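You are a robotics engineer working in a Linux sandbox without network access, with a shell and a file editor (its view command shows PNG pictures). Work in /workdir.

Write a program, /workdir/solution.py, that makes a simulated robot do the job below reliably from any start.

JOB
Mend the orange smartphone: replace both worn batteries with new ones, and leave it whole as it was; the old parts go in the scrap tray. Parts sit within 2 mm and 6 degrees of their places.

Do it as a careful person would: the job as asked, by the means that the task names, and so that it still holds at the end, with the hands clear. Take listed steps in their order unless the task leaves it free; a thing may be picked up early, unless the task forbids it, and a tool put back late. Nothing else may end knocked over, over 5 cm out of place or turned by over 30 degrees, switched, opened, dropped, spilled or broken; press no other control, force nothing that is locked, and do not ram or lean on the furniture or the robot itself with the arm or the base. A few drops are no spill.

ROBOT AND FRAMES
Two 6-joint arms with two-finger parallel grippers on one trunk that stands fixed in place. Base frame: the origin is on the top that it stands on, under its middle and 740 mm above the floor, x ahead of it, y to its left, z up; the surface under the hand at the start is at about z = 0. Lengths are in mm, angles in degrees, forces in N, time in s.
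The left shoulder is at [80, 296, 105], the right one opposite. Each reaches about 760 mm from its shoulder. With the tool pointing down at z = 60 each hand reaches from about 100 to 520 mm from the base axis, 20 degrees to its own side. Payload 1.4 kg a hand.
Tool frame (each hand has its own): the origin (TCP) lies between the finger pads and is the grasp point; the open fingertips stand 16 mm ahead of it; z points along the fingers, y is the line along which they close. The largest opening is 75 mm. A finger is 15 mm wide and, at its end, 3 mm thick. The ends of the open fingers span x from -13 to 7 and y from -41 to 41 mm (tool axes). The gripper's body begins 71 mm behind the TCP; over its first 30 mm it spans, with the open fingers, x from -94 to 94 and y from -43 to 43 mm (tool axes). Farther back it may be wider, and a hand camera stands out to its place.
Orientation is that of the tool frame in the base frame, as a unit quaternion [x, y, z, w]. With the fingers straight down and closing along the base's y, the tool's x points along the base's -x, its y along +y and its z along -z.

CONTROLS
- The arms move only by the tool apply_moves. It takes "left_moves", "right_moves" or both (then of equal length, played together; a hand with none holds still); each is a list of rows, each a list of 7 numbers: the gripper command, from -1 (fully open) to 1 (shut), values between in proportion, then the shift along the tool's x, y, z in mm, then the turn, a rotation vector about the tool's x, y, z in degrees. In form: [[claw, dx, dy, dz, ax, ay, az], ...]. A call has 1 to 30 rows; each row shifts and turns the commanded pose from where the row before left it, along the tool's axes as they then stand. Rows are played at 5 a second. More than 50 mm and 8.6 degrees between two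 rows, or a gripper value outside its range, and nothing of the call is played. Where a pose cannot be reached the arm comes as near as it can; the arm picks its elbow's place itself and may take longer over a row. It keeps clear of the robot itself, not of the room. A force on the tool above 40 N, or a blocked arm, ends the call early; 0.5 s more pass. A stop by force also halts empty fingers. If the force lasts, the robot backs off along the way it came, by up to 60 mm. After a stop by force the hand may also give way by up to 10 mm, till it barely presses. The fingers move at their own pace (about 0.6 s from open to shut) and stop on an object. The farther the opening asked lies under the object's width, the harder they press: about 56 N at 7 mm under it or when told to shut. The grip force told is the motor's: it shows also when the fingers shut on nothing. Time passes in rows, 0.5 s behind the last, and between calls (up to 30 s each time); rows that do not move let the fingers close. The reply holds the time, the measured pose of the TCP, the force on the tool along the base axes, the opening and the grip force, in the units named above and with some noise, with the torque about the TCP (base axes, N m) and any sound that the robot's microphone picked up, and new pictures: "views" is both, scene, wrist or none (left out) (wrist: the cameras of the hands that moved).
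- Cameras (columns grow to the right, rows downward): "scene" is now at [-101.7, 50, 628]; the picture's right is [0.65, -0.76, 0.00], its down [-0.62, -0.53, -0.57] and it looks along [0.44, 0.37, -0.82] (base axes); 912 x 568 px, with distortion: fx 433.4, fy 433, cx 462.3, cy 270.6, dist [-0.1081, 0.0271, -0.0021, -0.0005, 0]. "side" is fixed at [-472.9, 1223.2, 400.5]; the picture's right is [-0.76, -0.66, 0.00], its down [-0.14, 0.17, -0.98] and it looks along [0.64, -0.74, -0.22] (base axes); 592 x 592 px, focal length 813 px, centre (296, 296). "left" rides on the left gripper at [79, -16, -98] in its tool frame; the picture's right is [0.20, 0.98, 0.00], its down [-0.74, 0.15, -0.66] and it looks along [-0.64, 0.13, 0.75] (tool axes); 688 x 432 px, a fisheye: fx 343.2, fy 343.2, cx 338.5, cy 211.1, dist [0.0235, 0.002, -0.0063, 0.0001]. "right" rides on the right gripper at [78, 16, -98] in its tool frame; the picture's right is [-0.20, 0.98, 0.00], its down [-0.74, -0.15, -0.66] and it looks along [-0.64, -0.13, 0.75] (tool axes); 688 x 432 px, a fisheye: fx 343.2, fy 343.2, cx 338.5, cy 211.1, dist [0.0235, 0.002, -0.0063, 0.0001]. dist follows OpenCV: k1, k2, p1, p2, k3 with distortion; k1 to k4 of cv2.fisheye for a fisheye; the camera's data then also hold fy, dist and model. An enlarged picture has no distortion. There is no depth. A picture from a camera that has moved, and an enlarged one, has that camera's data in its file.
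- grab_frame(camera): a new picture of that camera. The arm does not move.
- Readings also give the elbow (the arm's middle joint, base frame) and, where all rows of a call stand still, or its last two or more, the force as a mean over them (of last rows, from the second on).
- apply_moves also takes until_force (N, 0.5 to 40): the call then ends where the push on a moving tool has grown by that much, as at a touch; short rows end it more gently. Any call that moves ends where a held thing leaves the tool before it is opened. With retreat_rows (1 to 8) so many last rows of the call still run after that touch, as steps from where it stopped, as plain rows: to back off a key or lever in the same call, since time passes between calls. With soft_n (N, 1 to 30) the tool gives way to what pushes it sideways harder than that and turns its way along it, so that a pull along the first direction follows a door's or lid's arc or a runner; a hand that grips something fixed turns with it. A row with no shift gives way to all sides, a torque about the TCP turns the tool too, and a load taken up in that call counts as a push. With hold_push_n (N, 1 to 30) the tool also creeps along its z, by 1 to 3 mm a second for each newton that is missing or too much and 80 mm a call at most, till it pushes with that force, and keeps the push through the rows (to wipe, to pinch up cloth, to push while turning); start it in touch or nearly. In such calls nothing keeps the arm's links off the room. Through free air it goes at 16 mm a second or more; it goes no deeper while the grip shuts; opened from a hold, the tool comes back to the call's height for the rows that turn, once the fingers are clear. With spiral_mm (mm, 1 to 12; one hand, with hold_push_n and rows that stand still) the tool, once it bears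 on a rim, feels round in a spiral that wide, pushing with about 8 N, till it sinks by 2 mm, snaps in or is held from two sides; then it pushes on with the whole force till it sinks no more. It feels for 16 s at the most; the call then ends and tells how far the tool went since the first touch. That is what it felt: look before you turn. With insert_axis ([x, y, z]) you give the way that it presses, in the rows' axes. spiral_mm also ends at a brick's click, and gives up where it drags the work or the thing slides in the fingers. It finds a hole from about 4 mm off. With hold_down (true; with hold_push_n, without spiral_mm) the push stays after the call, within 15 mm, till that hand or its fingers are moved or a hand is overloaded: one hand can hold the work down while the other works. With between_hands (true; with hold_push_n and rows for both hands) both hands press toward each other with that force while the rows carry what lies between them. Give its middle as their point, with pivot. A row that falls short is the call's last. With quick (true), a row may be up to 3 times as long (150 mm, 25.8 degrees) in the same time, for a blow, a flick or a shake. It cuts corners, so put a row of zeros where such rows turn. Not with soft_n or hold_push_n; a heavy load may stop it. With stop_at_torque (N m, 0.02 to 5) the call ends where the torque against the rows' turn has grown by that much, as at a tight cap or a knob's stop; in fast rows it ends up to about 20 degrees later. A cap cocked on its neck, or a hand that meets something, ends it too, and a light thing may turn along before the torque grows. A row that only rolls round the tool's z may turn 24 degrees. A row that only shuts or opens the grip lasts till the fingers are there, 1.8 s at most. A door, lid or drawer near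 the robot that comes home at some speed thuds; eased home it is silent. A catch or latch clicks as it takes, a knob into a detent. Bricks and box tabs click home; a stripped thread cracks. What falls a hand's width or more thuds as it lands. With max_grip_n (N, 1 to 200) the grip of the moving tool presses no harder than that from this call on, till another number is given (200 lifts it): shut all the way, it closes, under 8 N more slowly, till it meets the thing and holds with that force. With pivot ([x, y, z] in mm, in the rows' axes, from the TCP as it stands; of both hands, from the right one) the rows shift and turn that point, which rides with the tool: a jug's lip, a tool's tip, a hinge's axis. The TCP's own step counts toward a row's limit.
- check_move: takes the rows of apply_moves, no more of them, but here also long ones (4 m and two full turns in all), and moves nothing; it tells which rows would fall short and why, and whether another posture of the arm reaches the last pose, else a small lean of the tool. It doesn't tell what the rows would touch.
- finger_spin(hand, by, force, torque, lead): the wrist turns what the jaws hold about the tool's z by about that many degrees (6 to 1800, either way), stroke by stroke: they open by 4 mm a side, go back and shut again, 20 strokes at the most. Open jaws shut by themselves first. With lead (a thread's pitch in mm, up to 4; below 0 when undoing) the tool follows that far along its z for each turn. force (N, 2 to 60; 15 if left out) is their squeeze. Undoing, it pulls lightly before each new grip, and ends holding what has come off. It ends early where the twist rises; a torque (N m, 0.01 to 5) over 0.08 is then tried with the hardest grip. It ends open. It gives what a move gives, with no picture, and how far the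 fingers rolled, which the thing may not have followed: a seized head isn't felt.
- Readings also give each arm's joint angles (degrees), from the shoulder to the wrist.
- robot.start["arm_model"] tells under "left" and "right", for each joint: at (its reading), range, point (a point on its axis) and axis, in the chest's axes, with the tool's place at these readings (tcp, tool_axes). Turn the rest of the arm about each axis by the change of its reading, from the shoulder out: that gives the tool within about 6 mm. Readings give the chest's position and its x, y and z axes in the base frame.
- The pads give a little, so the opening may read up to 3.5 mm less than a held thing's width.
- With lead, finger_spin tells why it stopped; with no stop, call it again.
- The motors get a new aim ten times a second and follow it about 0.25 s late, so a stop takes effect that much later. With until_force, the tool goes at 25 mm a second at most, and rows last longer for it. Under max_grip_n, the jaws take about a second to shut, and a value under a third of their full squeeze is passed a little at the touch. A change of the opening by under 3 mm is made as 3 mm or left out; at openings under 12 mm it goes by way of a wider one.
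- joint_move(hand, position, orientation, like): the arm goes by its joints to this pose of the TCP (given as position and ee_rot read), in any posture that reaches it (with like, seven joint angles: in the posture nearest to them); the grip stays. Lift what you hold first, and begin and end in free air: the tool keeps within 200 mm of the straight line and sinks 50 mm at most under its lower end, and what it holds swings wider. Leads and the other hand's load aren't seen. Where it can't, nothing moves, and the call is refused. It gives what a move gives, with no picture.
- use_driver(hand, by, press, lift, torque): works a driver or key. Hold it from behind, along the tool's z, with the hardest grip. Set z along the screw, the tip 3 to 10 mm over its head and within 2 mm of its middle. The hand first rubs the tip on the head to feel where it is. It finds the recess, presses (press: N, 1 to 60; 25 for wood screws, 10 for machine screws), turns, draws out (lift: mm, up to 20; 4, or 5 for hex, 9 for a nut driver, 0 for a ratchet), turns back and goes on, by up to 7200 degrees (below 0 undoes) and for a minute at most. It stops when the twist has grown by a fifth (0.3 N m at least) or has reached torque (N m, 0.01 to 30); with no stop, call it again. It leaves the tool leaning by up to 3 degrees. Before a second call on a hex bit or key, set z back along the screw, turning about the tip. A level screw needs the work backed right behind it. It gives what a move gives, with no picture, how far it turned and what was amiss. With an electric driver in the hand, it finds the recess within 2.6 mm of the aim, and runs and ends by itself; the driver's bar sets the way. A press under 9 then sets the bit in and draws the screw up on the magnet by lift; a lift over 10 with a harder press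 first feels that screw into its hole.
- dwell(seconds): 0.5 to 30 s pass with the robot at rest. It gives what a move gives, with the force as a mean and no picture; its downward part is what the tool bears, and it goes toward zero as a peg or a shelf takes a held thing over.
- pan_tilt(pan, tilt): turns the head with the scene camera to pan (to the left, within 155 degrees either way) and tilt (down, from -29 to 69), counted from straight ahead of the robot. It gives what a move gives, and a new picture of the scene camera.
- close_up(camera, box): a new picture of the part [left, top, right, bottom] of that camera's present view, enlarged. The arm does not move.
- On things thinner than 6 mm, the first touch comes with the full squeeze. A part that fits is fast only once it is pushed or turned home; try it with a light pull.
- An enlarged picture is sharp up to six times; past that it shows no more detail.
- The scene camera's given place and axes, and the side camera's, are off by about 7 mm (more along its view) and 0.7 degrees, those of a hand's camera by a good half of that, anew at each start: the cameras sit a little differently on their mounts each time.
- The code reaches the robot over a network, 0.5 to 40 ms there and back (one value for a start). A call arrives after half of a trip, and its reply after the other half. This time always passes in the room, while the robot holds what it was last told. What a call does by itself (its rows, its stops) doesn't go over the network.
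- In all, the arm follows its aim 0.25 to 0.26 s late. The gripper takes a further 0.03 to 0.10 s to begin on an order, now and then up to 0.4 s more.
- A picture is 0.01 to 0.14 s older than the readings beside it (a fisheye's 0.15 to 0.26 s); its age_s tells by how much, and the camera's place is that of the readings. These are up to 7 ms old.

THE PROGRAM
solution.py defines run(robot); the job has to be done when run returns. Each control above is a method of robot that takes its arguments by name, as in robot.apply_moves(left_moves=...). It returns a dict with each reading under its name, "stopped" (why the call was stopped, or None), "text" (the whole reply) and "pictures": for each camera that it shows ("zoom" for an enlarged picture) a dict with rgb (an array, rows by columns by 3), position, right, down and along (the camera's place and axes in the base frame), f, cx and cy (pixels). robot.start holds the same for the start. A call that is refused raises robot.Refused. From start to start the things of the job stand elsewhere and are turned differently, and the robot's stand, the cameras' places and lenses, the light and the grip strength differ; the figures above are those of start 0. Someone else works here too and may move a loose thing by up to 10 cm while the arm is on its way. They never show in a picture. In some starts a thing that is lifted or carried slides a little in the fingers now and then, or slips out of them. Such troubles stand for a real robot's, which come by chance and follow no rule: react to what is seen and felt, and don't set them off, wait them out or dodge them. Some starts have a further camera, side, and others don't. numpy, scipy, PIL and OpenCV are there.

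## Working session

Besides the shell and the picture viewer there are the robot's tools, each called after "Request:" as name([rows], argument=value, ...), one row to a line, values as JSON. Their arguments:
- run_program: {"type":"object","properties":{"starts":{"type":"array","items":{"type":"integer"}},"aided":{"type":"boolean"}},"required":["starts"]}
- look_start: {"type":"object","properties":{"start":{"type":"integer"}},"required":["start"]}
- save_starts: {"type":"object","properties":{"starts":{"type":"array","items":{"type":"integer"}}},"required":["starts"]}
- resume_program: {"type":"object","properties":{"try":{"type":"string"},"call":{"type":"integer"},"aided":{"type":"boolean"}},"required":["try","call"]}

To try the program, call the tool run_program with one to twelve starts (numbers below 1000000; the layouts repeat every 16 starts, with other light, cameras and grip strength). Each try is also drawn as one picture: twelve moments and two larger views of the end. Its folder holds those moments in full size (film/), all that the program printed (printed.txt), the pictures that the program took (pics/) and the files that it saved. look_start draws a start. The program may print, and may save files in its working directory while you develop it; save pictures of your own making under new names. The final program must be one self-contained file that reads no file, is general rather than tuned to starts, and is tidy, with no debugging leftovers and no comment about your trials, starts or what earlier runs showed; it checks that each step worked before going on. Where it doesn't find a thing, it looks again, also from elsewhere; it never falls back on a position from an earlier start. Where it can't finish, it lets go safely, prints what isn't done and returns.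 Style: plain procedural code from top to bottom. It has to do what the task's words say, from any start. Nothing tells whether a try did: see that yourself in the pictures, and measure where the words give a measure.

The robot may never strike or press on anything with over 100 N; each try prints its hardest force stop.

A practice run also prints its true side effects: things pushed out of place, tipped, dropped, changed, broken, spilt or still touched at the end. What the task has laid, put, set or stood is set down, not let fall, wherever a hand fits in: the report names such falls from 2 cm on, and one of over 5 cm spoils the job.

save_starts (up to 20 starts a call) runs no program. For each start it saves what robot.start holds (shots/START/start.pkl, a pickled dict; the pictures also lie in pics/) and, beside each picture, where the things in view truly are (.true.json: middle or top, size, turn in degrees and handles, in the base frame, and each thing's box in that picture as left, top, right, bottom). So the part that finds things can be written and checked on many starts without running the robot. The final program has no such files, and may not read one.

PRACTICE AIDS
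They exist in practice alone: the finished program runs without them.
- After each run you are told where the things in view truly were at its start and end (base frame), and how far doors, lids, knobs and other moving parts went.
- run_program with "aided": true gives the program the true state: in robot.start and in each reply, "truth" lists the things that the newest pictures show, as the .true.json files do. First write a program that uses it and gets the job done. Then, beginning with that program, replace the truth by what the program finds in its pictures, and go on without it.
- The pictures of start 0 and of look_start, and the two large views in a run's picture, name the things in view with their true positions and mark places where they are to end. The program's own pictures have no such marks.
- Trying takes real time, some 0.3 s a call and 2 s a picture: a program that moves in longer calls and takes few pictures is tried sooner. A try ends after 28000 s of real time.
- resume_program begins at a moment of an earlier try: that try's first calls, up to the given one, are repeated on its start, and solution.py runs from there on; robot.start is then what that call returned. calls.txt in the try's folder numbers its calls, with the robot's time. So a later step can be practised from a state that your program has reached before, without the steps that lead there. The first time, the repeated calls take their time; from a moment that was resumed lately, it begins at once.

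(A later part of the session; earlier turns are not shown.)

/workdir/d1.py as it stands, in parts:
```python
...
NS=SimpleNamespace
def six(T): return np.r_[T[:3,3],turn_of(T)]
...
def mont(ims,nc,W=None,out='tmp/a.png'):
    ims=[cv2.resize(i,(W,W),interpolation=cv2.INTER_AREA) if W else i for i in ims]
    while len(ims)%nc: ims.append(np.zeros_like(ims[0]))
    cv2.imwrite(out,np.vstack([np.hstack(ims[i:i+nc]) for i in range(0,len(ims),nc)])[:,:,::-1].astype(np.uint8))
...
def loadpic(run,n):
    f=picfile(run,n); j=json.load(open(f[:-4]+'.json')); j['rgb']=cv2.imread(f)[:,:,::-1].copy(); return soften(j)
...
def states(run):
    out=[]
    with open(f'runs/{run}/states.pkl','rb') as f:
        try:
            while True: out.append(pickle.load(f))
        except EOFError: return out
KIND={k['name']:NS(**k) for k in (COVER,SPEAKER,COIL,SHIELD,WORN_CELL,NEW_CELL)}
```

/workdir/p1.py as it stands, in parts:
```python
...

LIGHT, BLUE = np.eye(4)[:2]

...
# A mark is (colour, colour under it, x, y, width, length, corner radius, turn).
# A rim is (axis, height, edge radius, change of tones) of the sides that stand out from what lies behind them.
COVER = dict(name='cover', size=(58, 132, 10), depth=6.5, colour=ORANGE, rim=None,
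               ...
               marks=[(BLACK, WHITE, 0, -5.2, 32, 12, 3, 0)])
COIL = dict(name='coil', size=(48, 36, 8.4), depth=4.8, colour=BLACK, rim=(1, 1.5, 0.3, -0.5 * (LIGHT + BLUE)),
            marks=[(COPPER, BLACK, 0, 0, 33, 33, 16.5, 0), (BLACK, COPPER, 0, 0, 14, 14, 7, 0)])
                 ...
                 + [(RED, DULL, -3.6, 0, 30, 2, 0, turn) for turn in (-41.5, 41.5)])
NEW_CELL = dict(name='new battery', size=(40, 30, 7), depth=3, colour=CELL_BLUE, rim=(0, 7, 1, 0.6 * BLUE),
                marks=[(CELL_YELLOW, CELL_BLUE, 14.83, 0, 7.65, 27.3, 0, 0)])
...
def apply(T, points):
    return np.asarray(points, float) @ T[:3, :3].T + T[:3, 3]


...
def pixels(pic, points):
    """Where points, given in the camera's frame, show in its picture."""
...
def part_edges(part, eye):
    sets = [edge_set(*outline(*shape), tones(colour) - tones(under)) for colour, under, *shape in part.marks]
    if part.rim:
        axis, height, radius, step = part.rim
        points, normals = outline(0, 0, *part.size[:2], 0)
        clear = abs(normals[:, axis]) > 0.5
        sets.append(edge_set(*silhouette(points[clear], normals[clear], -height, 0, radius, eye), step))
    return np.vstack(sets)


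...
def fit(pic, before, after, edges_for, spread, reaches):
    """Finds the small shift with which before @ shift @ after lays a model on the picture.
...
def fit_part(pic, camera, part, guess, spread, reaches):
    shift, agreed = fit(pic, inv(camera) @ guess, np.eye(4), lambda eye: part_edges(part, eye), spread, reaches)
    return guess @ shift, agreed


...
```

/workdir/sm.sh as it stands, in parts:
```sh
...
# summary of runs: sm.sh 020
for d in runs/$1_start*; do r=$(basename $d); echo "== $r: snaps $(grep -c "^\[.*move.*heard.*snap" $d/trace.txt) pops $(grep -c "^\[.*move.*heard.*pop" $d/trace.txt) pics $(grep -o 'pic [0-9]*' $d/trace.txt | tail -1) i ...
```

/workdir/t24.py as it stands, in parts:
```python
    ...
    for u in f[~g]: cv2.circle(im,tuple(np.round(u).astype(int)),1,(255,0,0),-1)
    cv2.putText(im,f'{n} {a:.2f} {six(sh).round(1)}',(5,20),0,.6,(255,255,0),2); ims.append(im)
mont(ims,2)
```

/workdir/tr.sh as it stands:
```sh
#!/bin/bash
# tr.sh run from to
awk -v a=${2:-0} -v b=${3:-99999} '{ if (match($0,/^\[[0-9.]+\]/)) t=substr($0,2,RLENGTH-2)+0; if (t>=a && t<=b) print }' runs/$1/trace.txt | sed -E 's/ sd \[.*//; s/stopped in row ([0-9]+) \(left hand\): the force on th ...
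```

```bash
cd /workdir; for s in 13 14 15; do echo "== $s snaps $(grep -c "^\[.*move.*heard.*snap" runs/023_start$s/trace.txt) pops $(grep -c "^\[.*move.*heard.*pop" runs/023_start$s/trace.txt)"; ./tr.sh 023_start$s | grep "SETBACK\|LOST\|GRIPPED" | sed -E 's/seat \([^)]*\)//' | cut -c1-140; done
```

```text
== 13 snaps 4 pops 4
[29.8] GRIPPED cover [-0.22 -0.01 33.74 -0.03 -0.39 -0.02]  grip [-0.45 11.22 5.96 -0.02 0.13 -0.11] 57.6
[38.5] SETBACK the cover has slipped out
[50.4] GRIPPED cover [-9.05 8.1 38.43 -4.63 -10.71 0.71]  grip [0.7 11.35 5.01 -0.16 0.1 -0.27] 57.6
[86.3] GRIPPED speaker [-0.08 -46.78 30.32 -0.34 -0.02 0.07]  grip [-0.82 -0.15 4.43 0.26 -0.36 -0.05] 47.7
[94.6] SETBACK the speaker has slipped out
[109.6] GRIPPED speaker [9.9 -36.69 34.57 6.65 8.56 0.13]  grip [0.66 -0.46 2.77 0.01 0.11 -0.06] 47.4
[143.5] GRIPPED coil [-0.24 -10.63 29.99 0.48 -0.22 -0.03]  grip [-1.04 0.1 4.81 0.17 0.13 -0.27] 47.7
[151.6] SETBACK the coil has slipped out
[171.7] SETBACK the grip on the coil is not right
[187.4] GRIPPED coil [5.3 -14.17 33.9 0.46 6.9 1.27]  grip [0.85 0.8 3.11 0.29 -0. 0.3] 48.3
[224.6] GRIPPED shield [0.03 26.78 30.91 0.05 -0.1 -0.03]  grip [0.14 -0.66 5.43 0.08 -0.07 -0.05] 47.7
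[232.5] SETBACK the shield has slipped out
[248.2] GRIPPED shield [1.22 34.05 32.27 3.36 -1.2 -6.72]  grip [-1.35 0.06 4.66 -0.03 -0.03 0.22] 47.7
[290.0] GRIPPED worn battery [0.44 -27.4 30.28 -1.4 -0.73 -0.35]  grip [-0.26 -3.41 3.1 -0. -0.59 -0.43] 39.0
[297.5] SETBACK the worn battery has slipped out
[312.6] GRIPPED worn battery [8.88 -28.62 32.42 -2.07 -7.94 -4.71]  grip [0.96 -3.82 2.2 0.12 -0.29 0.29] 39.0
[349.1] GRIPPED worn battery [0.41 5.56 30.51 -1.28 -0.63 0.16]  grip [0.43 -0.68 3.39 -0.26 -0.24 0.13] 39.0
[356.5] SETBACK the worn battery has slipped out
[372.2] GRIPPED worn battery [-3.17 0.42 32.74 -1.27 -0.7 0.78]  grip [0.49 -0.31 2.88 -0.05 -0.47 -0.29] 39.0
[411.3] GRIPPED new battery [-37.17 173.07 18.16 0.48 -0.32 20.88]  grip [0.18 -4.27 2.45 -0.07 -0.15 -0.14] 39.3
[446.6] GRIPPED new battery [40.24 199.64 18.48 0.6 -0.29 21.05]  grip [-0.55 -0.31 2.76 -0.15 0.26 -0.41] 39.3
[483.2] GRIPPED shield [-273.52 130.93 14.07 2.17 -0.19 109.73]  grip [-0.58 -0.96 4.29 -0.24 0.02 -0.12] 47.4
[540.5] GRIPPED coil [-221.48 169.1 14.09 1.03 -0.73 92.96]  grip [-0.56 -1.75 4.72 -0.43 -0.23 -0.78] 47.7
[633.6] GRIPPED speaker [-154. 223.76 12.89 0.5 -0.06 77.98]  grip [0.06 -0.63 5.13 -0.1 0.23 0.13] 47.7
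[687.2] GRIPPED cover [-152.41 -212.31 11.62 -1.2 0.15 -70.91]  grip [0.67 12.53 7.16 0.07 -0.03 0.14] 57.6
== 14 snaps 4 pops 4
[28.4] GRIPPED cover [-0.12 -0.06 33.77 0.04 -0.21 -0.03]  grip [-0.24 11.84 6.41 -0.01 0.12 -0.06] 57.6
[37.1] SETBACK the cover has slipped out
[56.0] GRIPPED cover [-9.54 7.79 38.41 -4.7 -10.73 0.85]  grip [-0.72 11.18 4.33 0.16 0.35 -0.24] 57.4
[62.3] SETBACK the cover has slipped out
[65.3] LOST cover
[96.1] GRIPPED cover [-46.78 -52.87 26.28 1.18 -33.13 5.]  grip [-0.52 12.07 3.55 0.06 -0.21 0.15] 57.6
[128.9] GRIPPED speaker [0.2 -46.88 30.42 -0.32 0.08 -0.13]  grip [-0.33 0.47 5.18 0.01 0.03 -0.13] 47.5
[137.0] SETBACK the speaker has slipped out
[153.8] GRIPPED speaker [-35.03 -70.52 23.6 14.84 -27.27 -17.84]  grip [1.38 1.41 4.29 0.03 0.21 0.04] 47.5
[186.2] GRIPPED coil [-0.12 -10.84 30.14 0.4 -0.2 -0.09]  grip [0.47 0.37 4.18 0.26 0.02 0.24] 47.5
[194.4] SETBACK the coil has slipped out
[218.1] SETBACK the grip on the coil is not right
[237.6] SETBACK the grip on the coil is not right
[262.6] SETBACK the grip on the coil is not right
[277.4] GRIPPED coil [5.76 -13.59 34.19 0.63 6.28 -5.92]  grip [0.06 0.12 4.2 0.13 0.12 -0.13] 48.8
[310.8] GRIPPED shield [0.03 26.61 30.95 0.23 -0.12 -0.05]  grip [0.32 -0.51 4.73 0.12 -0.02 0.22] 47.5
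[318.7] SETBACK the shield has slipped out
[331.1] GRIPPED shield [2.9 24.53 32.82 -1.88 0.26 -5.53]  grip [0.42 -0.29 4.82 -0.04 0.04 0.09] 47.5
[373.0] GRIPPED worn battery [-0.08 -26.47 29.2 -1.31 -0.1 -0.36]  grip [-0.81 -4.05 2.42 0.05 0.52 0.64] 39.1
[380.8] SETBACK the worn battery has slipped out
[396.4] GRIPPED worn battery [-2.38 -26.12 30.57 -1.31 1.01 -2.7]  grip [-0.11 -4.64 3.11 0.13 -0.83 -0.26] 39.3
[430.9] GRIPPED worn battery [0.19 6.65 29.15 -0.93 0.11 0.11]  grip [0.28 -1.13 2.78 0.04 0.09 0.15] 39.1
[438.7] SETBACK the worn battery has slipped out
[455.4] GRIPPED worn battery [-4.94 1.96 31.23 -1.01 0.21 0.32]  grip [-0.28 0.05 2.23 0.07 -0.03 0.1] 39.1
[500.4] GRIPPED new battery [-33.23 189.47 16.7 0.34 0.12 -21.65]  grip [0.16 -3.95 3.1 0.43 0.12 -0.19] 39.3
[535.1] GRIPPED new battery [42.09 158.78 16.18 -0.03 0.18 -21.68]  grip [0.54 -0.39 2.55 0.15 0.46 0.06] 39.3
[572.6] GRIPPED shield [-236.82 217.28 12.23 1.43 0.03 84.55]  grip [0.35 0.39 4.4 0.43 -0.03 -0.25] 47.5
[630.2] GRIPPED coil [-118.8 -297.09 10.13 -0.78 -0.27 -59.81]  grip [0.33 0.12 4.75 0.13 0.12 -0.2] 47.5
[687.1] GRIPPED speaker [-67.37 -257.03 8.91 -0.75 0.25 -47.47]  grip [1.04 -0.07 4.89 -0.2 -0.24 -0.29] 47.5
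[733.6] GRIPPED cover [-135.78 -181.89 11.39 -0.41 0.3 -47.01]  grip [-0.32 11.38 6.6 0.15 -0.25 0.02] 57.6
== 15 snaps 4 pops 4
[30.8] GRIPPED cover [-0.04 -0.07 33.79 0.1 -0.12 -0.03]  grip [-0.81 11.68 7.01 0.03 -0.02 0.13] 57.7
[39.1] SETBACK the cover has slipped out
[53.9] GRIPPED cover [12.17 4.09 36.16 -1.18 12.29 -1.25]  grip [-0.46 12.25 4.96 -0.22 0.12 0.09] 57.7
[87.9] GRIPPED speaker [0.08 -46.89 30.47 -0.18 0.05 -0.03]  grip [0.08 -0.5 5.45 0.28 -0.15 0.08] 47.7
[95.7] SETBACK the speaker has slipped out
[110.6] GRIPPED speaker [3.48 -53.2 35.19 15.68 0.16 24.]  grip [-0.12 0.95 3.44 0. 0.65 0.51] 47.7
[145.6] GRIPPED coil [0.03 -10.85 30.49 0.08 -0.13 -0.]  grip [-0.02 -0.11 4.83 0.08 0.15 -0.07] 47.7
[153.4] SETBACK the coil has slipped out
[156.2] LOST coil
[229.6] GRIPPED coil [-35.5 -12.33 20.7 2.44 -38.05 6.99]  grip [-2.01 1.1 1.25 0.03 -0.06 -0.12] 47.4
[262.8] GRIPPED shield [0.07 26.42 30.95 0.32 -0.09 -0.03]  grip [-0.74 0.15 4.78 0.26 -0.09 0.2] 47.7
[270.6] SETBACK the shield has slipped out
[282.9] GRIPPED shield [6.72 34.03 35.56 -6.97 4.98 24.15]  grip [0.02 -1.61 3.93 -0.12 -0. -0.5] 47.7
[334.1] SETBACK the grip on the worn battery is not right
[359.4] GRIPPED worn battery [-0.25 -26.42 28.83 -0.94 0.22 0.13]  grip [0.14 -3.48 2.07 0.12 -0.27 0.12] 39.1
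[366.9] SETBACK the worn battery has slipped out
[383.0] GRIPPED worn battery [-4.67 -25.15 31.52 -0.86 -0.19 5.29]  grip [0.16 -5.09 2.73 0.08 -0.1 -0.02] 39.1
[419.1] GRIPPED worn battery [0.12 7.08 28.63 -0.54 0.45 0.22]  grip [0.52 -0.31 3.12 0.15 0.23 -0.12] 39.4
[426.4] SETBACK the worn battery has slipped out
[444.9] GRIPPED worn battery [5.7 10.81 31.35 -0.47 0.13 0.11]  grip [0.23 -0.44 2.37 0.01 -0.08 -0.03] 39.1
[490.0] GRIPPED new battery [-55.77 170.63 17.52 0.47 0.76 10.83]  grip [-0.41 -4.66 2.86 0.11 -0.2 0.24] 39.4
[523.9] GRIPPED new battery [21.29 189.79 17.89 0.32 0.8 11.15]  grip [-0.18 0.24 3.05 0.44 0.6 0.03] 39.4
[566.6] GRIPPED shield [-92.5 53.94 7.9 0.29 -0.08 35.97]  grip [1.08 -0.29 5.14 0.02 -0.07 0.15] 47.7
[622.8] GRIPPED coil [-201.56 188.74 8.15 0.3 -0.38 72.18]  grip [1.28 -1.34 4.88 -0.17 -0.17 0.09] 47.7
[710.3] GRIPPED speaker [-94.65 -199.03 8.28 -0.49 0.25 -26.29]  grip [-0.44 0.76 4.37 0.12 -0.07 -0.14] 47.7
[756.2] GRIPPED cover [-102.63 -89.54 9.93 -0.3 0.2 3.2]  grip [0.8 11.06 6.21 -0.08 -0.1 -0.26] 57.7
```

```bash
cd /workdir && ./tr.sh 023_start14 194 280 | grep "steer\|max_grip\|askew\|prior\|TOUCH" | sed -E 's/ F \[[^]]*\]//; s/in hand.*//; s/ err \[[^]]*\]//' | cut -c1-130 | head -70
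```

```text
[195.6] move 1 {'max_grip_n': 22} w 74.8 hand [6.26 -16.38 49.85 0.16 -0.21 -0.17] 
[197.3] part coil pic 33 prior agreed 0.75 [5.62 -15.04 34.55 0.13 3.67 -1.93] 
[198.8] move 1 {'max_grip_n': 22} w 55.6 hand [5.89 -15.29 58.99 0.1 0.41 -0.12] 
[202.0] part coil pic 34 prior agreed 0.7 [5.6 -14.67 33.99 0.39 3.67 -2.37] 
[202.0] steer 0 [1.99 -0.42 2.31 -0.42 -0.31 0.68]
[205.1] askew 0.61 0.73
[205.1] part coil pic 35 prior agreed 0.73 [5.69 -14.91 34.42 0.34 6.34 -0.04] 
[205.1] askew 0.61 0.73
[205.1] steer 0 [0.6 -0.51 -0.55 0.06 -2.59 -2.18]
[208.6] part coil pic 36 prior agreed 0.65 [5.6 -14.55 34.04 0.49 6.47 -6.22] 
[208.6] steer 1 [0.12 -0.85 0.57 -0.52 -0.48 5.9]
[212.1] part coil pic 37 prior agreed 0.65 [5.57 -14.63 34.07 0.29 6.51 -9.52] 
[212.1] steer 2 [-0.24 0.62 0.44 -0.06 0.15 3.34]
[215.8] part coil pic 38 prior agreed 0.64 [5.68 -14.47 33.77 0.44 6.59 -8.78] 
[215.8] steer 3 [0.12 -0.98 0.34 0.05 -0.1 -0.62]
[217.1] move 1 {'max_grip_n': 22} w 49.9 hand [5.2 -14.58 29.63 0.44 6.65 -9.48] 
[218.1] move 1 {'max_grip_n': 22} w 55.9 hand [4.88 -14.69 28.83 0.36 6.73 -9.48] 
[221.2] part coil pic 39 prior agreed 0.67 [5.65 -14.46 34.43 0.06 6.2 -10.43] 
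[222.3] move 1 {'max_grip_n': 22} w 60.0 hand [4.89 -14.02 59.75 0.6 -0.05 -8.7] 
[225.4] part coil pic 40 prior agreed 0.76 [5.75 -14.46 34.5 0.21 6.25 -0.97] 
[225.4] steer 0 [1.44 -0.47 2.83 -0.57 -0.58 -0.37]
[228.3] part coil pic 41 prior agreed 0.75 [5.74 -14.39 34.42 0.24 6.22 -0.93] 
[228.3] steer 1 [0.61 0.29 -0.67 -0.2 0.05 0.37]
[231.7] part coil pic 42 prior agreed 0.65 [5.69 -14.19 34.2 0.36 6.35 -6.99] 
[231.7] steer 0 [0.88 0.05 1.4 -0.35 -0.1 6.18]
[235.2] part coil pic 43 prior agreed 0.65 [5.69 -14.21 34.08 0.43 6.14 -7.47] 
[235.2] steer 1 [0.56 -0.65 -0.25 -0.1 -0.02 0.54]
[236.7] move 1 {'max_grip_n': 22} w 49.2 hand [5.11 -14.22 29.65 0.43 6.19 -7.24] 
[237.6] move 1 {'max_grip_n': 22} w 60.1 hand [5.75 -14.43 29.55 0.43 6.03 -7.24] 
[240.7] part coil pic 44 prior agreed 0.66 [5.62 -14.32 34.35 0.12 5.82 -6.53] 
[241.6] move 1 {'max_grip_n': 22} w 60.1 hand [5. -13.72 60.12 0.48 0.47 -7.8] 
[244.8] part coil pic 45 prior agreed 0.65 [5.76 -14.29 34.44 0.2 5.95 -6.49] 
[244.8] steer 0 [1.26 -0.43 3.2 -0.61 -0.98 5.26]
[247.7] part coil pic 46 prior agreed 0.66 [5.71 -14.11 34.15 0.46 6. -7.77] 
[247.7] steer 1 [0.91 0.33 0.86 -0.6 -0.18 2.05]
[250.8] part coil pic 47 prior agreed 0.65 [5.7 -14.09 34.08 0.22 6.15 -10.26] 
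[250.8] steer 2 [0.86 -0.63 -0.2 0.25 0.09 2.13]
[253.7] part coil pic 48 prior agreed 0.66 [5.76 -14.1 34.1 0.32 6.12 -8.12] 
[253.7] steer 3 [0.91 0.16 0.31 0.32 0.02 -2.1]
[256.8] part coil pic 49 prior agreed 0.66 [5.7 -14.06 34.04 0.39 6.03 -8.73] 
[256.8] steer 4 [-1.25 0.41 -0.72 0.1 0.26 0.2]
[260.1] part coil pic 50 prior agreed 0.68 [5.82 -14.1 34.02 0.44 6.17 -7.92] 
[260.1] steer 0 [-0.32 1.01 0.15 0.02 -0.2 -0.62]
[261.6] move 1 {'max_grip_n': 22} w 49.2 hand [5.52 -13.58 29.49 0.17 6.06 -8.53] 
[262.6] move 1 {'max_grip_n': 22} w 60.1 hand [5.72 -13.48 29.49 0.17 6.06 -8.53] 
[265.6] part coil pic 51 prior agreed 0.68 [5.7 -13.82 34.48 -0.03 6.1 -9.33] 
[266.6] move 1 {'max_grip_n': 22} w 60.1 hand [5.83 -13.45 60.63 0.46 0.02 -7.81] 
[269.7] part coil pic 52 prior agreed 0.68 [5.83 -13.65 34.25 0.39 6.07 -6.46] 
[269.7] steer 0 [1.8 -0.8 2.54 -0.65 -0.9 -2.67]
[272.6] part coil pic 53 prior agreed 0.67 [5.79 -13.56 34.13 0.55 6.13 -5.72] 
[272.6] steer 1 [-0.24 0.45 0.97 -0.04 0.02 -0.93]
[275.9] part coil pic 54 prior agreed 0.68 [5.76 -13.59 34.19 0.63 6.28 -5.92] 
[275.9] steer 0 [-0.05 -0.13 -0.36 -0.13 -0.12 0.13]
[277.4] move 1 {'max_grip_n': 22} w 48.8 hand [5.03 -13.99 29.21 0.34 6.17 -5.78] 
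```

```bash
cd /workdir && ./tr.sh 023_start13 540 622 | grep "steer\|MISS\|askew\|prior\|TOUCH" | sed -E 's/ F \[[^]]*\]//; s/ err \[[^]]*\]//' | cut -c1-150; ./tr.sh 023_start15 622 700 | grep "MISS\|TOUCH" | sed -E 's/ F \[[^]]*\]//; s/ err \[[^]]*\]//' | cut -c1-150
```

```text
[545.1] part coil pic 99 prior agreed 0.93 [-221.78 168.81 53.58 0.48 -0.5 92.9] in hand [0.02 -1.16 4.89 -0.41 -0.31 -0.61]
[552.4] part coil pic 100 prior agreed 0.97 [-0.15 -8.2 52.07 1.48 -0.45 0.46] in hand [-0.32 -0.38 3.7 0.64 -0.34 -0.64]
[555.4] part coil pic 101 prior agreed 0.92 [1.25 -10.65 36.26 0.41 -0.28 -0.37] in hand [-0.31 -0.3 3.73 0.44 -0.46 -0.47]
[555.4] steer 0 [1.27 0.37 -0.33 0.41 -0.28 -0.37]
[558.4] part coil pic 102 prior agreed 0.72 [0.19 -11.01 35.98 2.69 0.19 -0.01] in hand [-0.41 0.17 3.29 3.32 -0.52 -0.39]
[558.4] steer 1 [0.19 0.18 -0.62 2.69 0.17 0.03]
[561.5] part coil pic 103 prior agreed 0.78 [0.19 -10.92 37.57 -0.72 -0.17 -0.19] in hand [-0.37 0.06 3.27 2.71 -0.42 -0.8]
[561.5] steer 2 [0.19 -0.01 0.97 -0.72 -0.15 -0.2]
[564.8] part coil pic 104 prior agreed 0.89 [-0.4 -12.46 31.16 -1.92 -0.2 0.08] in hand [-0.31 -0.37 3.59 1.17 -0.48 -0.59]
[564.8] MISS coil [-0.4 -1.46 0.56 -1.92 -0.2 0.08]
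[569.0] part coil pic 105 prior agreed 0.84 [2.7 -10.26 39.67 -0.62 -0.41 -0.05] in hand [-0.29 -0.39 3.74 0.58 -0.44 -0.62]
[569.0] steer 0 [2.71 0.64 3.1 -0.63 -0.4 -0.06]
[572.1] part coil pic 106 prior agreed 0.65 [-1.61 -11.76 35.87 5.3 -0.05 0.03] in hand [-0.4 0.12 3.84 5.66 -0.44 -0.55]
[572.1] steer 1 [-1.6 -0.32 -0.8 5.3 -0.11 0.07]
[575.2] part coil pic 107 prior agreed 0.85 [1.35 -9.43 37.21 -4.22 0.07 -0.28] in hand [-0.32 -0.34 3.61 0.91 -0.4 -0.56]
[575.2] steer 2 [1.35 1.28 0.63 -4.22 0.12 -0.31]
[578.2] part coil pic 108 prior agreed 0.66 [-1.79 -11.35 36.52 2.72 -0.24 -0.11] in hand [-0.43 0.29 3.22 4.19 -0.46 -0.66]
[578.2] steer 3 [-1.78 -0.17 -0.13 2.71 -0.26 -0.11]
[581.3] part coil pic 109 prior agreed 0.65 [1.18 -10.1 35.71 1.48 0.38 0.04] in hand [-0.42 0.24 3.5 5.33 -0.51 -0.55]
[581.3] steer 4 [1.17 1.06 -0.8 1.48 0.36 0.09]
[584.6] part coil pic 110 prior agreed 0.9 [-0.88 -12.62 31.73 -4.05 -0.3 0.11] in hand [-0.3 -0.41 3.65 1.28 -0.48 -0.57]
[584.6] MISS coil [-0.88 -1.62 1.13 -4.05 -0.3 0.11]
[588.6] part coil pic 111 prior agreed 0.89 [0.76 -10.42 39.37 -0.99 -0.5 0.03] in hand [-0.27 -0.44 3.83 0.54 -0.45 -0.69]
[588.6] steer 0 [0.78 0.48 2.78 -1. -0.49 0.02]
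[591.6] part coil pic 112 prior agreed 0.92 [1.34 -11.55 37.62 -0.18 -0.03 -0.17] in hand [-0.28 -0.36 3.84 0.33 -0.55 -0.7]
[591.6] steer 1 [1.33 -0.58 1.03 -0.18 -0.03 -0.17]
[594.5] part coil pic 113 prior agreed 0.92 [0.55 -11.02 37.27 -0.21 0.14 -0.18] in hand [-0.28 -0.4 3.88 0.14 -0.52 -0.76]
[594.5] steer 2 [0.53 -0.05 0.67 -0.2 0.15 -0.18]
[596.6] move 7 {uf8} TOUCH@7 w 47.7 hand [0.7 -10.47 27.08 -0.11 0.25 0.74] 
[597.6] part coil pic 114 prior agreed 0.87 [-0.2 -10.58 31.08 0.57 -0.25 0.34] in hand [-0.26 -0.65 4.02 0.59 -0.58 -0.61]
[597.6] MISS coil [-0.2 0.42 0.48 0.57 -0.25 0.34]
[601.5] part coil pic 115 prior agreed 0.9 [-0.19 -10.64 31.18 0.32 -0.19 0.35] in hand [1.5 -0.61 -7.59 0.4 -1.14 -0.57]
[601.5] MISS coil [-0.19 0.36 0.58 0.32 -0.19 0.35]
[608.8] steer 0 [0.59 0.29 0.71 0.32 -0.31 0.15]
[613.0] move 30 {uf18} TOUCH@18 w 0.0 hand [-1.81 -11.74 31.61 -0.16 -0.14 -0.09] ['heard: snap']
[616.5] part coil pic 117 prior agreed 0.93 [-0.24 -10.87 30.32 0.24 -0.39 -0.1] in hand [-0.67 -0.34 -17.15 0.26 -0.36 -0.37]
[616.5] MISS coil [-0.24 0.13 -0.28 0.24 -0.39 -0.1]
[620.9] part speaker pic 118 prior agreed 1.0 [-153.09 223.81 12.35 0.07 -0.21 77.94] in hand [-2.32 4.75 -34.7 0.1 -0.16 0.76]
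[650.7] MISS coil [-1.03 -1.15 3.18 -2.82 0.12 0.13]
[661.0] MISS coil [-0.23 0.06 1.07 0.06 0.22 -0.]
[664.6] MISS coil [-0.25 -0.16 1.39 0.05 -0.39 0.2]
[679.9] move 30 {uf18} TOUCH@24 w 0.0 hand [-0.24 -12.92 32.54 -0.86 -1.38 -0.16] 
[686.5] move 30 {uf25} TOUCH@30 w 0.0 hand [-2.34 -14.16 31.35 -1.82 -2.7 -0.13] ['heard: snap']
[690.4] MISS coil [0.04 -0.05 -0.14 0.3 -0.19 0.25]
```

```bash
cd /workdir && cat > t22.py <<'EOF'
from d1 import *
import sys
ims=[]
for item in sys.argv[1:]:
    run,ns=item.split(':')
    sts={s['n']:s for s in states(run)}
    for n in map(int,ns.split(',')):
        st=sts[n]; part=KIND[st['name']]; pic=loadpic(run,n); h=150
        T,a=fit_part(pic,st['camera'],part,st['around'],(4,4,6,2,.4,.6) if st['held'] else (4,4,6,1.5,1,3),(14,7,3))
        c=np.clip(np.round(pixels(pic,apply(inv(st['camera'])@T,[0,0,0]))).astype(int),h,pic['rgb'].shape[0]-h)
        im=cv2.resize(pic['rgb'][c[1]-h:c[1]+h,c[0]-h:c[0]+h],None,fx=1.5,fy=1.5,interpolation=cv2.INTER_CUBIC)
        im=(255*(im/255.)**0.7).astype(np.uint8)
        f,g,mm,_=fit.dbg
        for u,r in zip(f[g],mm): cv2.circle(im,tuple(np.round((u-c+h+.5)*1.5-.5).astype(int)),1,(0,255,0) if abs(r)<1.2 else (255,0,255),-1)
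        for u in f[~g]: cv2.circle(im,tuple(np.round((u-c+h+.5)*1.5-.5).astype(int)),1,(255,0,0),-1)
        cv2.putText(im,f"{n} {a:.2f}",(5,20),0,.6,(255,255,0),2)
        ims.append(im)
mont(ims,4)
EOF
python t22.py 023_start14:35,37,40,42 023_start13:101,102,106,108
```

```text
(no output)
```

View /workdir/tmp/a.png

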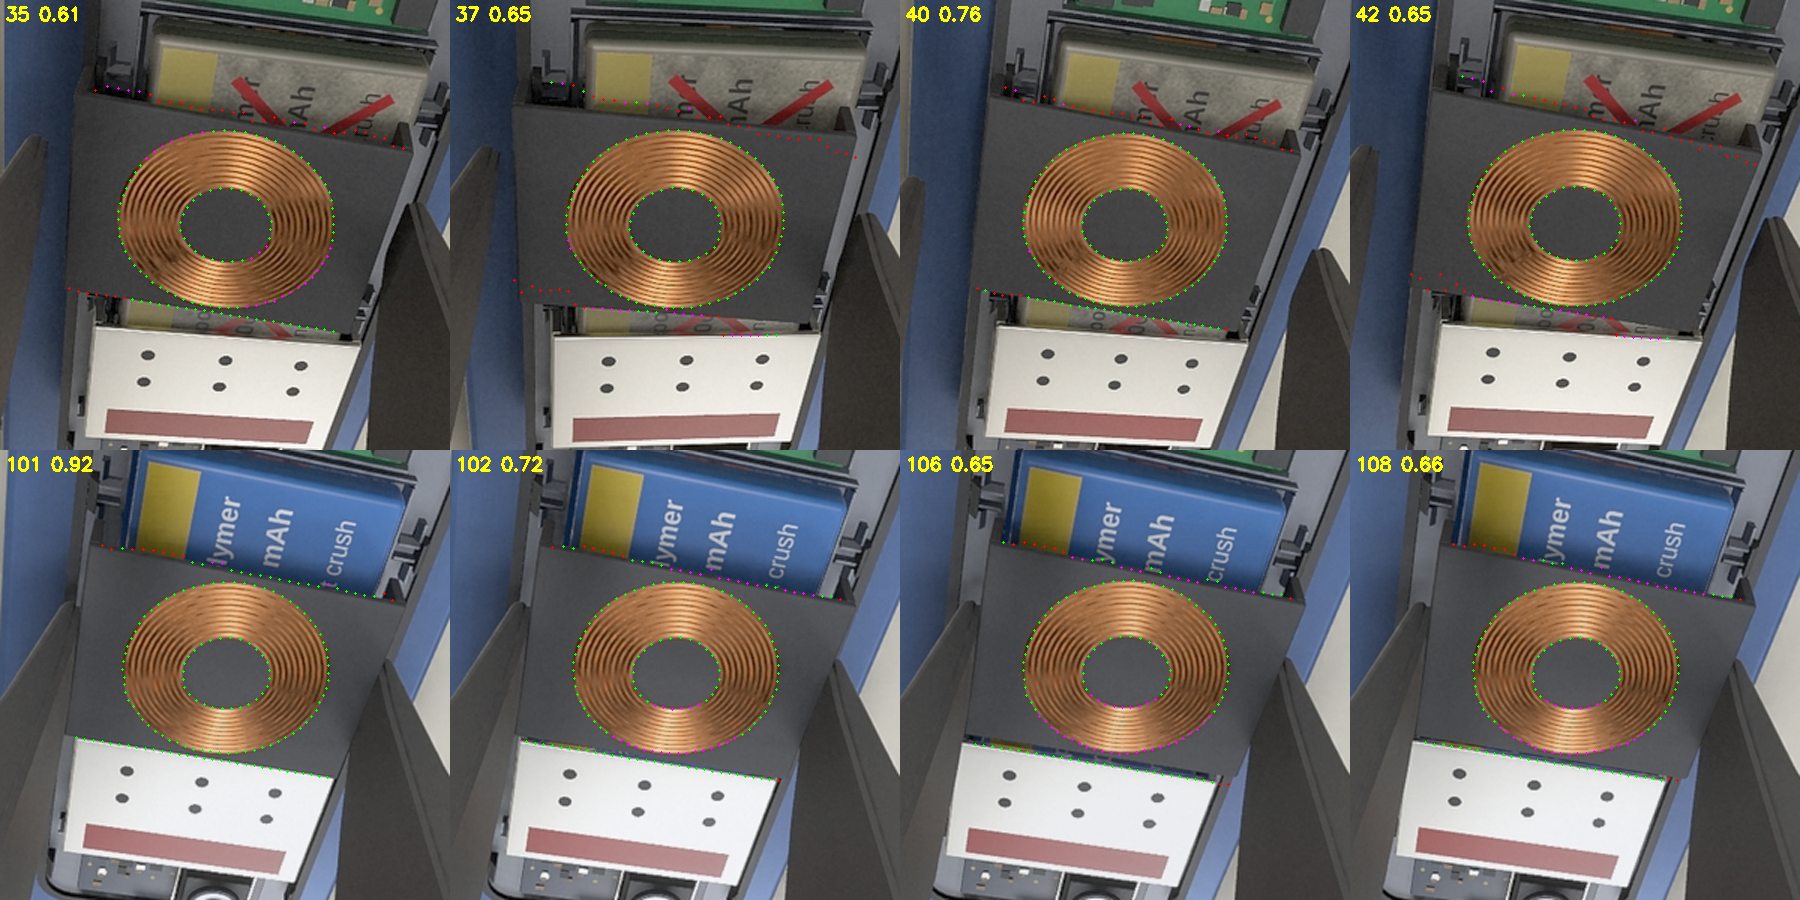

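```bash
cd /workdir && cat > t33.py <<'EOF'
from d1 import *
import sys, os
from multiprocessing import Pool
WARM=np.eye(4)[2]
VAR={'old':(-0.5*(LIGHT+BLUE),False),'near':(-0.5*(LIGHT+BLUE),True),'warm':(-(LIGHT+BLUE+WARM)/3,False),'both':(-(LIGHT+BLUE+WARM)/3,True)}
def job(run):
    out={}
    sts=[s for s in states(run) if s['name']=='coil' and s['turn']<100]
    pics={s['n']:loadpic(run,s['n']) for s in sts}
    for v,(step,near) in VAR.items():
        part=NS(**{**COIL,'rim':(1,1.5,0.3,step)}); grip=None; last=None
        for st in sts:
            sp=(4,4,6,2,.4,.6) if st['held'] else (4,4,6,1.5,1,3)
            g=st['around']
            if st['held'] and grip is not None: g=st['hand']@grip
            c=[fit_part(pics[st['n']],st['camera'],part,g,sp,r) for r in ([(3,3),(14,7,3)] if near else [(14,7,3)])]
            T,a=max(c,key=lambda x:x[1])
            d=None
            if st['held']:
                new=inv(st['hand'])@T
                if grip is not None: d=six(inv(grip)@new)
                grip=new
            else: grip=None
            out.setdefault(v,[]).append((run,st['n'],st['held'],a,d,six(inv(st['phone'])@T)))
    return out
if __name__=='__main__':
    runs=[r for r in sorted(os.listdir('runs')) if r[:3] in ('020','021','022','023') and r!='022_start13']
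    with Pool(2) as p: res=p.map(job,runs)
    for v in VAR:
        R=sum((r.get(v,[]) for r in res),[])
        for held in (0,1):
            a=np.array([r[3] for r in R if r[2]==held]); print(v,'held' if held else 'lying',len(a),np.percentile(a,[5,10,25,50,75]))
        d=np.array([r[4] for r in R if r[4] is not None]); print('   in-hand steps 90/99%',np.percentile(abs(d),90,axis=0),np.percentile(abs(d),99,axis=0))
        print('   st14',[(round(r[3],2),round(r[5][5],1)) for r in R if r[0]=='023_start14' and 33<=r[1]<=45])
EOF
OMP_NUM_THREADS=1 python t33.py | sed 's/np.float64//g'
```

```text
old lying 219 [0.64 0.66 0.75 0.8  0.87]
old held 139 [0.66 0.71 0.79 0.84 0.9 ]
   in-hand steps 90/99% [0.15 0.64 0.62 3.25 0.17 0.32] [0.35 0.87 1.03 5.15 0.26 0.46]
   st14 [((0.75), (-1.9)), ((0.7), (-2.4)), ((0.61), (-2.8)), ((0.65), (-6.2)), ((0.65), (-9.5)), ((0.64), (-8.8)), ((0.67), (-10.4)), ((0.76), (-1.0)), ((0.75), (-0.9)), ((0.65), (-7.0)), ((0.65), (-7.5)), ((0.66), (-6.5)), ((0.65), (-6.5))]
near lying 219 [0.64 0.68 0.76 0.8  0.87]
near held 139 [0.68 0.72 0.8  0.84 0.91]
   in-hand steps 90/99% [0.16 0.65 0.6  2.43 0.16 0.34] [0.34 0.9  1.   5.22 0.3  0.75]
   st14 [((0.75), (-1.9)), ((0.7), (-2.4)), ((0.61), (-2.7)), ((0.76), (0.1)), ((0.68), (-3.2)), ((0.64), (-10.5)), ((0.67), (-10.4)), ((0.76), (-1.0)), ((0.75), (-1.0)), ((0.74), (-0.9)), ((0.65), (-7.5)), ((0.66), (-6.5)), ((0.76), (-1.2))]
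warm lying 219 [0.67 0.72 0.78 0.84 0.91]
warm held 139 [0.68 0.75 0.82 0.87 0.91]
   in-hand steps 90/99% [0.15 0.65 0.61 3.21 0.15 0.25] [0.35 0.89 1.02 5.02 0.22 0.34]
   st14 [((0.8), (-2.0)), ((0.74), (-2.3)), ((0.66), (-3.2)), ((0.79), (-0.3)), ((0.79), (-0.5)), ((0.75), (-0.5)), ((0.82), (-1.4)), ((0.8), (-1.1)), ((0.79), (-1.2)), ((0.8), (-1.2)), ((0.76), (-1.7)), ((0.83), (-1.5)), ((0.8), (-1.5))]
both lying 219 [0.68 0.73 0.78 0.84 0.91]
both held 139 [0.71 0.75 0.83 0.87 0.91]
   in-hand steps 90/99% [0.16 0.65 0.63 2.38 0.14 0.23] [0.34 0.78 1.   4.09 0.22 0.4 ]
   st14 [((0.8), (-2.2)), ((0.74), (-2.4)), ((0.67), (-2.8)), ((0.79), (-0.3)), ((0.79), (-0.5)), ((0.75), (-0.5)), ((0.82), (-1.4)), ((0.8), (-1.1)), ((0.79), (-1.2)), ((0.8), (-1.2)), ((0.76), (-1.7)), ((0.83), (-1.5)), ((0.8), (-1.5))]
```

```bash
cd /workdir && cat > t33.py <<'EOF'
from d1 import *
import sys, os, p1
from multiprocessing import Pool
WARM=np.eye(4)[2]
VAR={'2':(2,False,False),'0.5':(0.5,False,False),'0.5 near':(0.5,True,False),'0.3':(0.3,False,False),'2 nofar':(2,False,True),'0.5 nofar':(0.5,False,True)}
def job(run):
    out={}
    sts=[s for s in states(run) if s['name']=='coil' and s['turn']<100]
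    pics={s['n']:loadpic(run,s['n']) for s in sts}
    for v,(sx,near,nofar) in VAR.items():
        part=NS(**{**COIL,'rim':(1,1.5,0.3,-(LIGHT+BLUE+WARM)/3)}); grip=None; first=None
        def ed(eye):
            e=part_edges(part,eye)
            if nofar: e=e[~((abs(e[:,1])>17.3)&(e[:,1]*eye[1]<0))]
            return e
        for st in sts:
            if not st['held']: grip=None; continue
            sp=(4,4,6,sx,.4,.6)
            g=st['around']
            if grip is not None: g=st['hand']@grip
            c=[fit(pics[st['n']],inv(st['camera'])@g,np.eye(4),ed,sp,r) for r in ([(3,3),(14,7,3)] if near else [(14,7,3)])]
            T,a=max(c,key=lambda x:x[1]); T=g@T
            new=inv(st['hand'])@T
            if grip is None: first=new; d=None
            else: d=six(inv(first)@new)
            grip=new
            out.setdefault(v,[]).append((run,st['n'],st['held'],a,d,six(inv(st['phone'])@T)))
    return out
if __name__=='__main__':
    runs=[r for r in sorted(os.listdir('runs')) if r[:3] in ('020','021','022','023') and r!='022_start13']
    with Pool(2) as p: res=p.map(job,runs)
    for v in VAR:
        R=sum((r.get(v,[]) for r in res),[])
        a=np.array([r[3] for r in R]); print(v,len(a),np.percentile(a,[5,10,25,50,75]))
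        d=np.array([r[4] for r in R if r[4] is not None]); print('   from first: mean',d.mean(0),'90/99%',np.percentile(abs(d),90,axis=0),np.percentile(abs(d),99,axis=0))
EOF
OMP_NUM_THREADS=1 python t33.py | sed 's/np.float64//g'
```

```text
2 139 [0.68 0.75 0.82 0.87 0.91]
   from first: mean [-0.17  0.46 -0.54  1.46 -0.07 -0.05] 90/99% [0.36 1.2  1.28 4.12 0.27 0.28] [0.46 1.48 1.69 6.15 0.44 0.55]
0.5 139 [0.7  0.73 0.82 0.87 0.91]
   from first: mean [-0.14  0.3  -0.36  0.84 -0.1  -0.09] 90/99% [0.33 0.86 1.12 1.87 0.33 0.29] [0.38 1.1  1.48 2.72 0.49 0.38]
0.5 near 139 [0.71 0.74 0.82 0.87 0.91]
   from first: mean [-0.13  0.29 -0.36  0.76 -0.1  -0.1 ] 90/99% [0.32 0.86 1.06 1.49 0.29 0.31] [0.38 1.09 1.5  2.09 0.57 0.46]
0.3 139 [0.7  0.71 0.82 0.87 0.91]
   from first: mean [-0.1   0.14 -0.14  0.47 -0.12 -0.11] 90/99% [0.28 0.68 0.85 1.01 0.35 0.35] [0.36 1.06 1.32 1.28 0.6  0.46]
2 nofar 139 [0.79 0.81 0.84 0.89 0.92]
   from first: mean [-0.16  0.34 -0.52  0.64 -0.15 -0.03] 90/99% [0.33 0.77 1.14 1.15 0.41 0.33] [0.36 1.28 1.35 1.5  0.68 0.42]
0.5 nofar 139 [0.8  0.81 0.83 0.88 0.91]
   from first: mean [-0.15  0.32 -0.47  0.64 -0.16 -0.04] 90/99% [0.35 0.82 1.11 1.18 0.36 0.3 ] [0.37 1.13 1.32 1.3  0.67 0.34]
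```

```bash
cd /workdir && cp p1.py p1_023.py && python - <<'EOF'
s=open('p1.py').read()
def rep(a,b):
    global s
    assert s.count(a)==1,a
    s=s.replace(a,b)
rep("LIGHT, BLUE = np.eye(4)[:2]","LIGHT, BLUE, WARM = np.eye(4)[:3]")
rep("# A rim is (axis, height, edge radius, change of tones) of the sides that stand out from what lies behind them.","# A rim is (which sides, height, edge radius, change of tones) of the sides that stand out from what lies behind them.")
rep("rim=(1, 1.5, 0.3, -0.5 * (LIGHT + BLUE))","rim=('near', 1.5, 0.3, -(LIGHT + BLUE + WARM) / 3)")
rep("rim=(0, 7, 1, 0.6 * BLUE)","rim=('gripped', 7, 1, 0.6 * BLUE)")
rep("axis, height, radius, step = part.rim","sides, height, radius, step = part.rim")
rep("clear = abs(normals[:, axis]) > 0.5","clear = abs(normals[:, 0]) > 0.5 if sides == 'gripped' else normals[:, 1] * np.copysign(1, eye[1]) > 0.5")
open('p1.py','w').write(s)
EOF
cat > t34.py <<'EOF'
from d1 import *
import os, p1_023 as old
R=[]
for run in [r for r in sorted(os.listdir('runs')) if r[:3] in ('020','021','022','023') and r!='022_start13']:
    for st in states(run):
        if st['name']=='coil' and not st['held'] and st['turn']<100:
            pic=loadpic(run,st['n']); sp=(4,4,6,1.5,1,3)
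            A,a=old.fit_part(pic,st['camera'],NS(**old.COIL),st['around'],sp,(14,7,3))
            B,b=fit_part(pic,st['camera'],KIND['coil'],st['around'],sp,(14,7,3))
            R.append((run,st['n'],a,b,six(inv(st['phone'])@A),six(inv(st['phone'])@B)))
print(np.percentile([r[2] for r in R],[5,10,25,50]),np.percentile([r[3] for r in R],[5,10,25,50]))
seat=[r for r in R if norm(r[4][:3]-(0,-11,30.4))<1 ]
for k in (4,5): print(len(seat),np.mean([r[k] for r in seat],0),np.std([r[k] for r in seat],0))
tab=[r for r in R if r[4][2]<20 and r[2]>.7]
print(len(tab),np.mean([r[5]-r[4] for r in tab],0),np.std([r[5]-r[4] for r in tab],0))
print([(round(r[3],2),round(r[5][5],1)) for r in R if r[0]=='023_start14' and 33<=r[1]<=45])
EOF
python t34.py | sed 's/np.float64//g'
```

```text
[0.64 0.66 0.75 0.8 ] [0.73 0.75 0.78 0.84]
83 [ -0.04 -10.96  30.47   0.21  -0.17  -0.04] [0.1  0.21 0.31 0.21 0.17 0.2 ]
83 [ -0.05 -10.89  30.39   0.5   -0.28   0.03] [0.1  0.25 0.34 0.27 0.15 0.24]
70 [-0.02  0.01 -0.04  0.3   0.13 -2.35] [0.05 0.04 0.07 0.29 0.29 4.33]
[((0.81), (-2.0)), ((0.77), (-2.6)), ((0.75), (-2.7)), ((0.81), (-1.3)), ((0.8), (-3.5)), ((0.83), (-4.5)), ((0.82), (-5.8)), ((0.82), (-2.5)), ((0.83), (-2.2)), ((0.82), (-1.9)), ((0.83), (-4.3)), ((0.82), (-6.4)), ((0.83), (-2.5))]
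```

```bash
cd /workdir && cat >> t34.py <<'EOF'
for r in tab:
    if abs(r[5][5]-r[4][5])>1.5: print(r[0],r[1],round(r[2],2),round(r[3],2),r[4],r[5])
EOF
python t34.py | sed 's/np.float64//g' | tail -n +6 | head -30
```

```text
020_start1 24 0.8 0.8 [-113.62 -213.72    8.85   -0.13   -0.22  -31.64] [-113.62 -213.7     8.84    0.12   -0.31  -36.4 ]
020_start1 86 0.8 0.82 [-114.54 -215.01    8.83   -0.2    -0.12  -31.58] [-114.53 -215.      8.82   -0.09   -0.14  -34.27]
020_start1 87 0.78 0.78 [-114.43 -214.03    8.67   -0.05   -0.11  -31.37] [-114.41 -213.99    8.65    0.29   -0.29  -36.91]
020_start1 88 0.78 0.77 [-114.16 -213.8     8.66   -0.11   -0.04  -31.34] [-114.15 -213.75    8.61    0.22   -0.15  -36.64]
020_start1 89 0.78 0.76 [-114.15 -213.99    9.11   -0.49   -0.02  -31.3 ] [-114.08 -213.79    8.82    0.05   -0.25  -36.91]
020_start1 90 0.77 0.76 [-114.23 -214.05    9.17   -0.41    0.08  -31.13] [-114.12 -213.77    8.8     0.31   -0.29  -37.02]
020_start2 19 0.78 0.75 [-246.21  173.12   14.56    0.89   -0.65   88.57] [-246.3   173.11   14.51    1.38   -0.01   83.23]
020_start2 69 0.8 0.82 [-243.88  172.63   13.5     1.2    -0.08   89.17] [-243.93  172.62   13.41    1.47    0.3    85.54]
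020_start2 70 0.78 0.74 [-243.74  172.66   14.12    1.15   -0.74   88.99] [-243.81  172.65   14.16    1.74   -0.07   82.89]
020_start5 20 0.8 0.8 [-278.39  167.65   11.45    0.58   -0.02   95.25] [-278.44  167.63   11.39    0.84    0.33   89.99]
020_start5 73 0.8 0.81 [-277.67  166.57   11.22    0.97    0.4    95.42] [-277.65  166.57   11.25    0.95    0.46   91.67]
020_start5 74 0.8 0.78 [-277.18  166.28   11.73    0.68   -0.13   95.42] [-277.22  166.28   11.75    1.15    0.19   89.24]
020_start5 75 0.78 0.76 [-276.95  166.45   11.47    0.91   -0.11   95.14] [-277.12  166.42   11.37    1.85    0.64   88.96]
020_start5 76 0.77 0.76 [-276.83  166.34   11.47    0.96    0.02   95.06] [-276.89  166.35   11.51    1.71    0.43   88.61]
020_start5 77 0.73 0.76 [-277.36  166.24   11.45    1.08    0.07   95.25] [-277.4   166.25   11.56    1.81    0.7    88.47]
020_start6 21 0.8 0.8 [-303.14   89.43   13.76    0.73   -0.14  106.71] [-303.18   89.41   13.71    0.95    0.19  100.44]
020_start6 83 0.8 0.81 [-302.95   89.57   13.42    0.96    0.08  107.07] [-302.97   89.56   13.39    1.19    0.44  102.39]
020_start6 84 0.78 0.76 [-303.18   89.46   13.86    0.68   -0.09  107.13] [-303.31   89.42   13.77    1.41    0.62  100.19]
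020_start6 85 0.72 0.75 [-303.44   89.38   13.74    0.88    0.22  107.12] [-303.52   89.4    13.77    2.03    0.44  113.24]
020_start6 86 0.73 0.76 [-303.55   89.35   13.23    1.06    0.25  107.02] [-303.61   89.36   13.3     2.27    0.59  114.18]
020_start6 87 0.75 0.75 [-303.28   89.59   13.37    0.98    0.16  106.98] [-303.35   89.61   13.42    1.9     0.68   99.27]
020_start7 18 0.8 0.78 [-137.51  242.55   12.44    1.25   -0.44   76.19] [-137.6   242.57   12.33    1.59   -0.06   71.04]
020_start7 70 0.8 0.78 [-136.54  244.51   11.01    1.37   -0.68   76.04] [-136.6   244.52   10.94    1.54   -0.36   70.45]
020_start7 71 0.8 0.79 [-136.82  244.25   11.03    1.39   -0.74   75.88] [-136.93  244.27   10.9     1.71   -0.34   70.05]
020_start7 72 0.8 0.78 [-136.45  244.35   11.24    1.18   -0.67   76.12] [-136.5   244.36   11.19    1.4    -0.4    69.78]
020_start8 20 0.8 0.8 [-105.04 -182.45    8.33    0.72   -0.23  -29.78] [-105.04 -182.45    8.32    0.82   -0.2   -34.68]
020_start8 74 0.8 0.82 [-102.83 -185.51    9.37    0.29   -0.24  -29.64] [-102.84 -185.51    9.38    0.34   -0.32  -31.69]
020_start8 75 0.8 0.81 [-102.16 -185.46    9.19    0.27   -0.32  -29.49] [-102.14 -185.39    9.12    0.64   -0.4   -35.29]
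020_start8 76 0.77 0.76 [-102.36 -185.24    9.69    0.14    0.06  -29.29] [-102.34 -185.19    9.63    0.35    0.02  -36.92]
020_start9 18 0.8 0.79 [-239.53  184.33   14.03    1.48   -0.02   86.55] [-239.49  184.34   14.07    1.31   -0.05   81.86]
```

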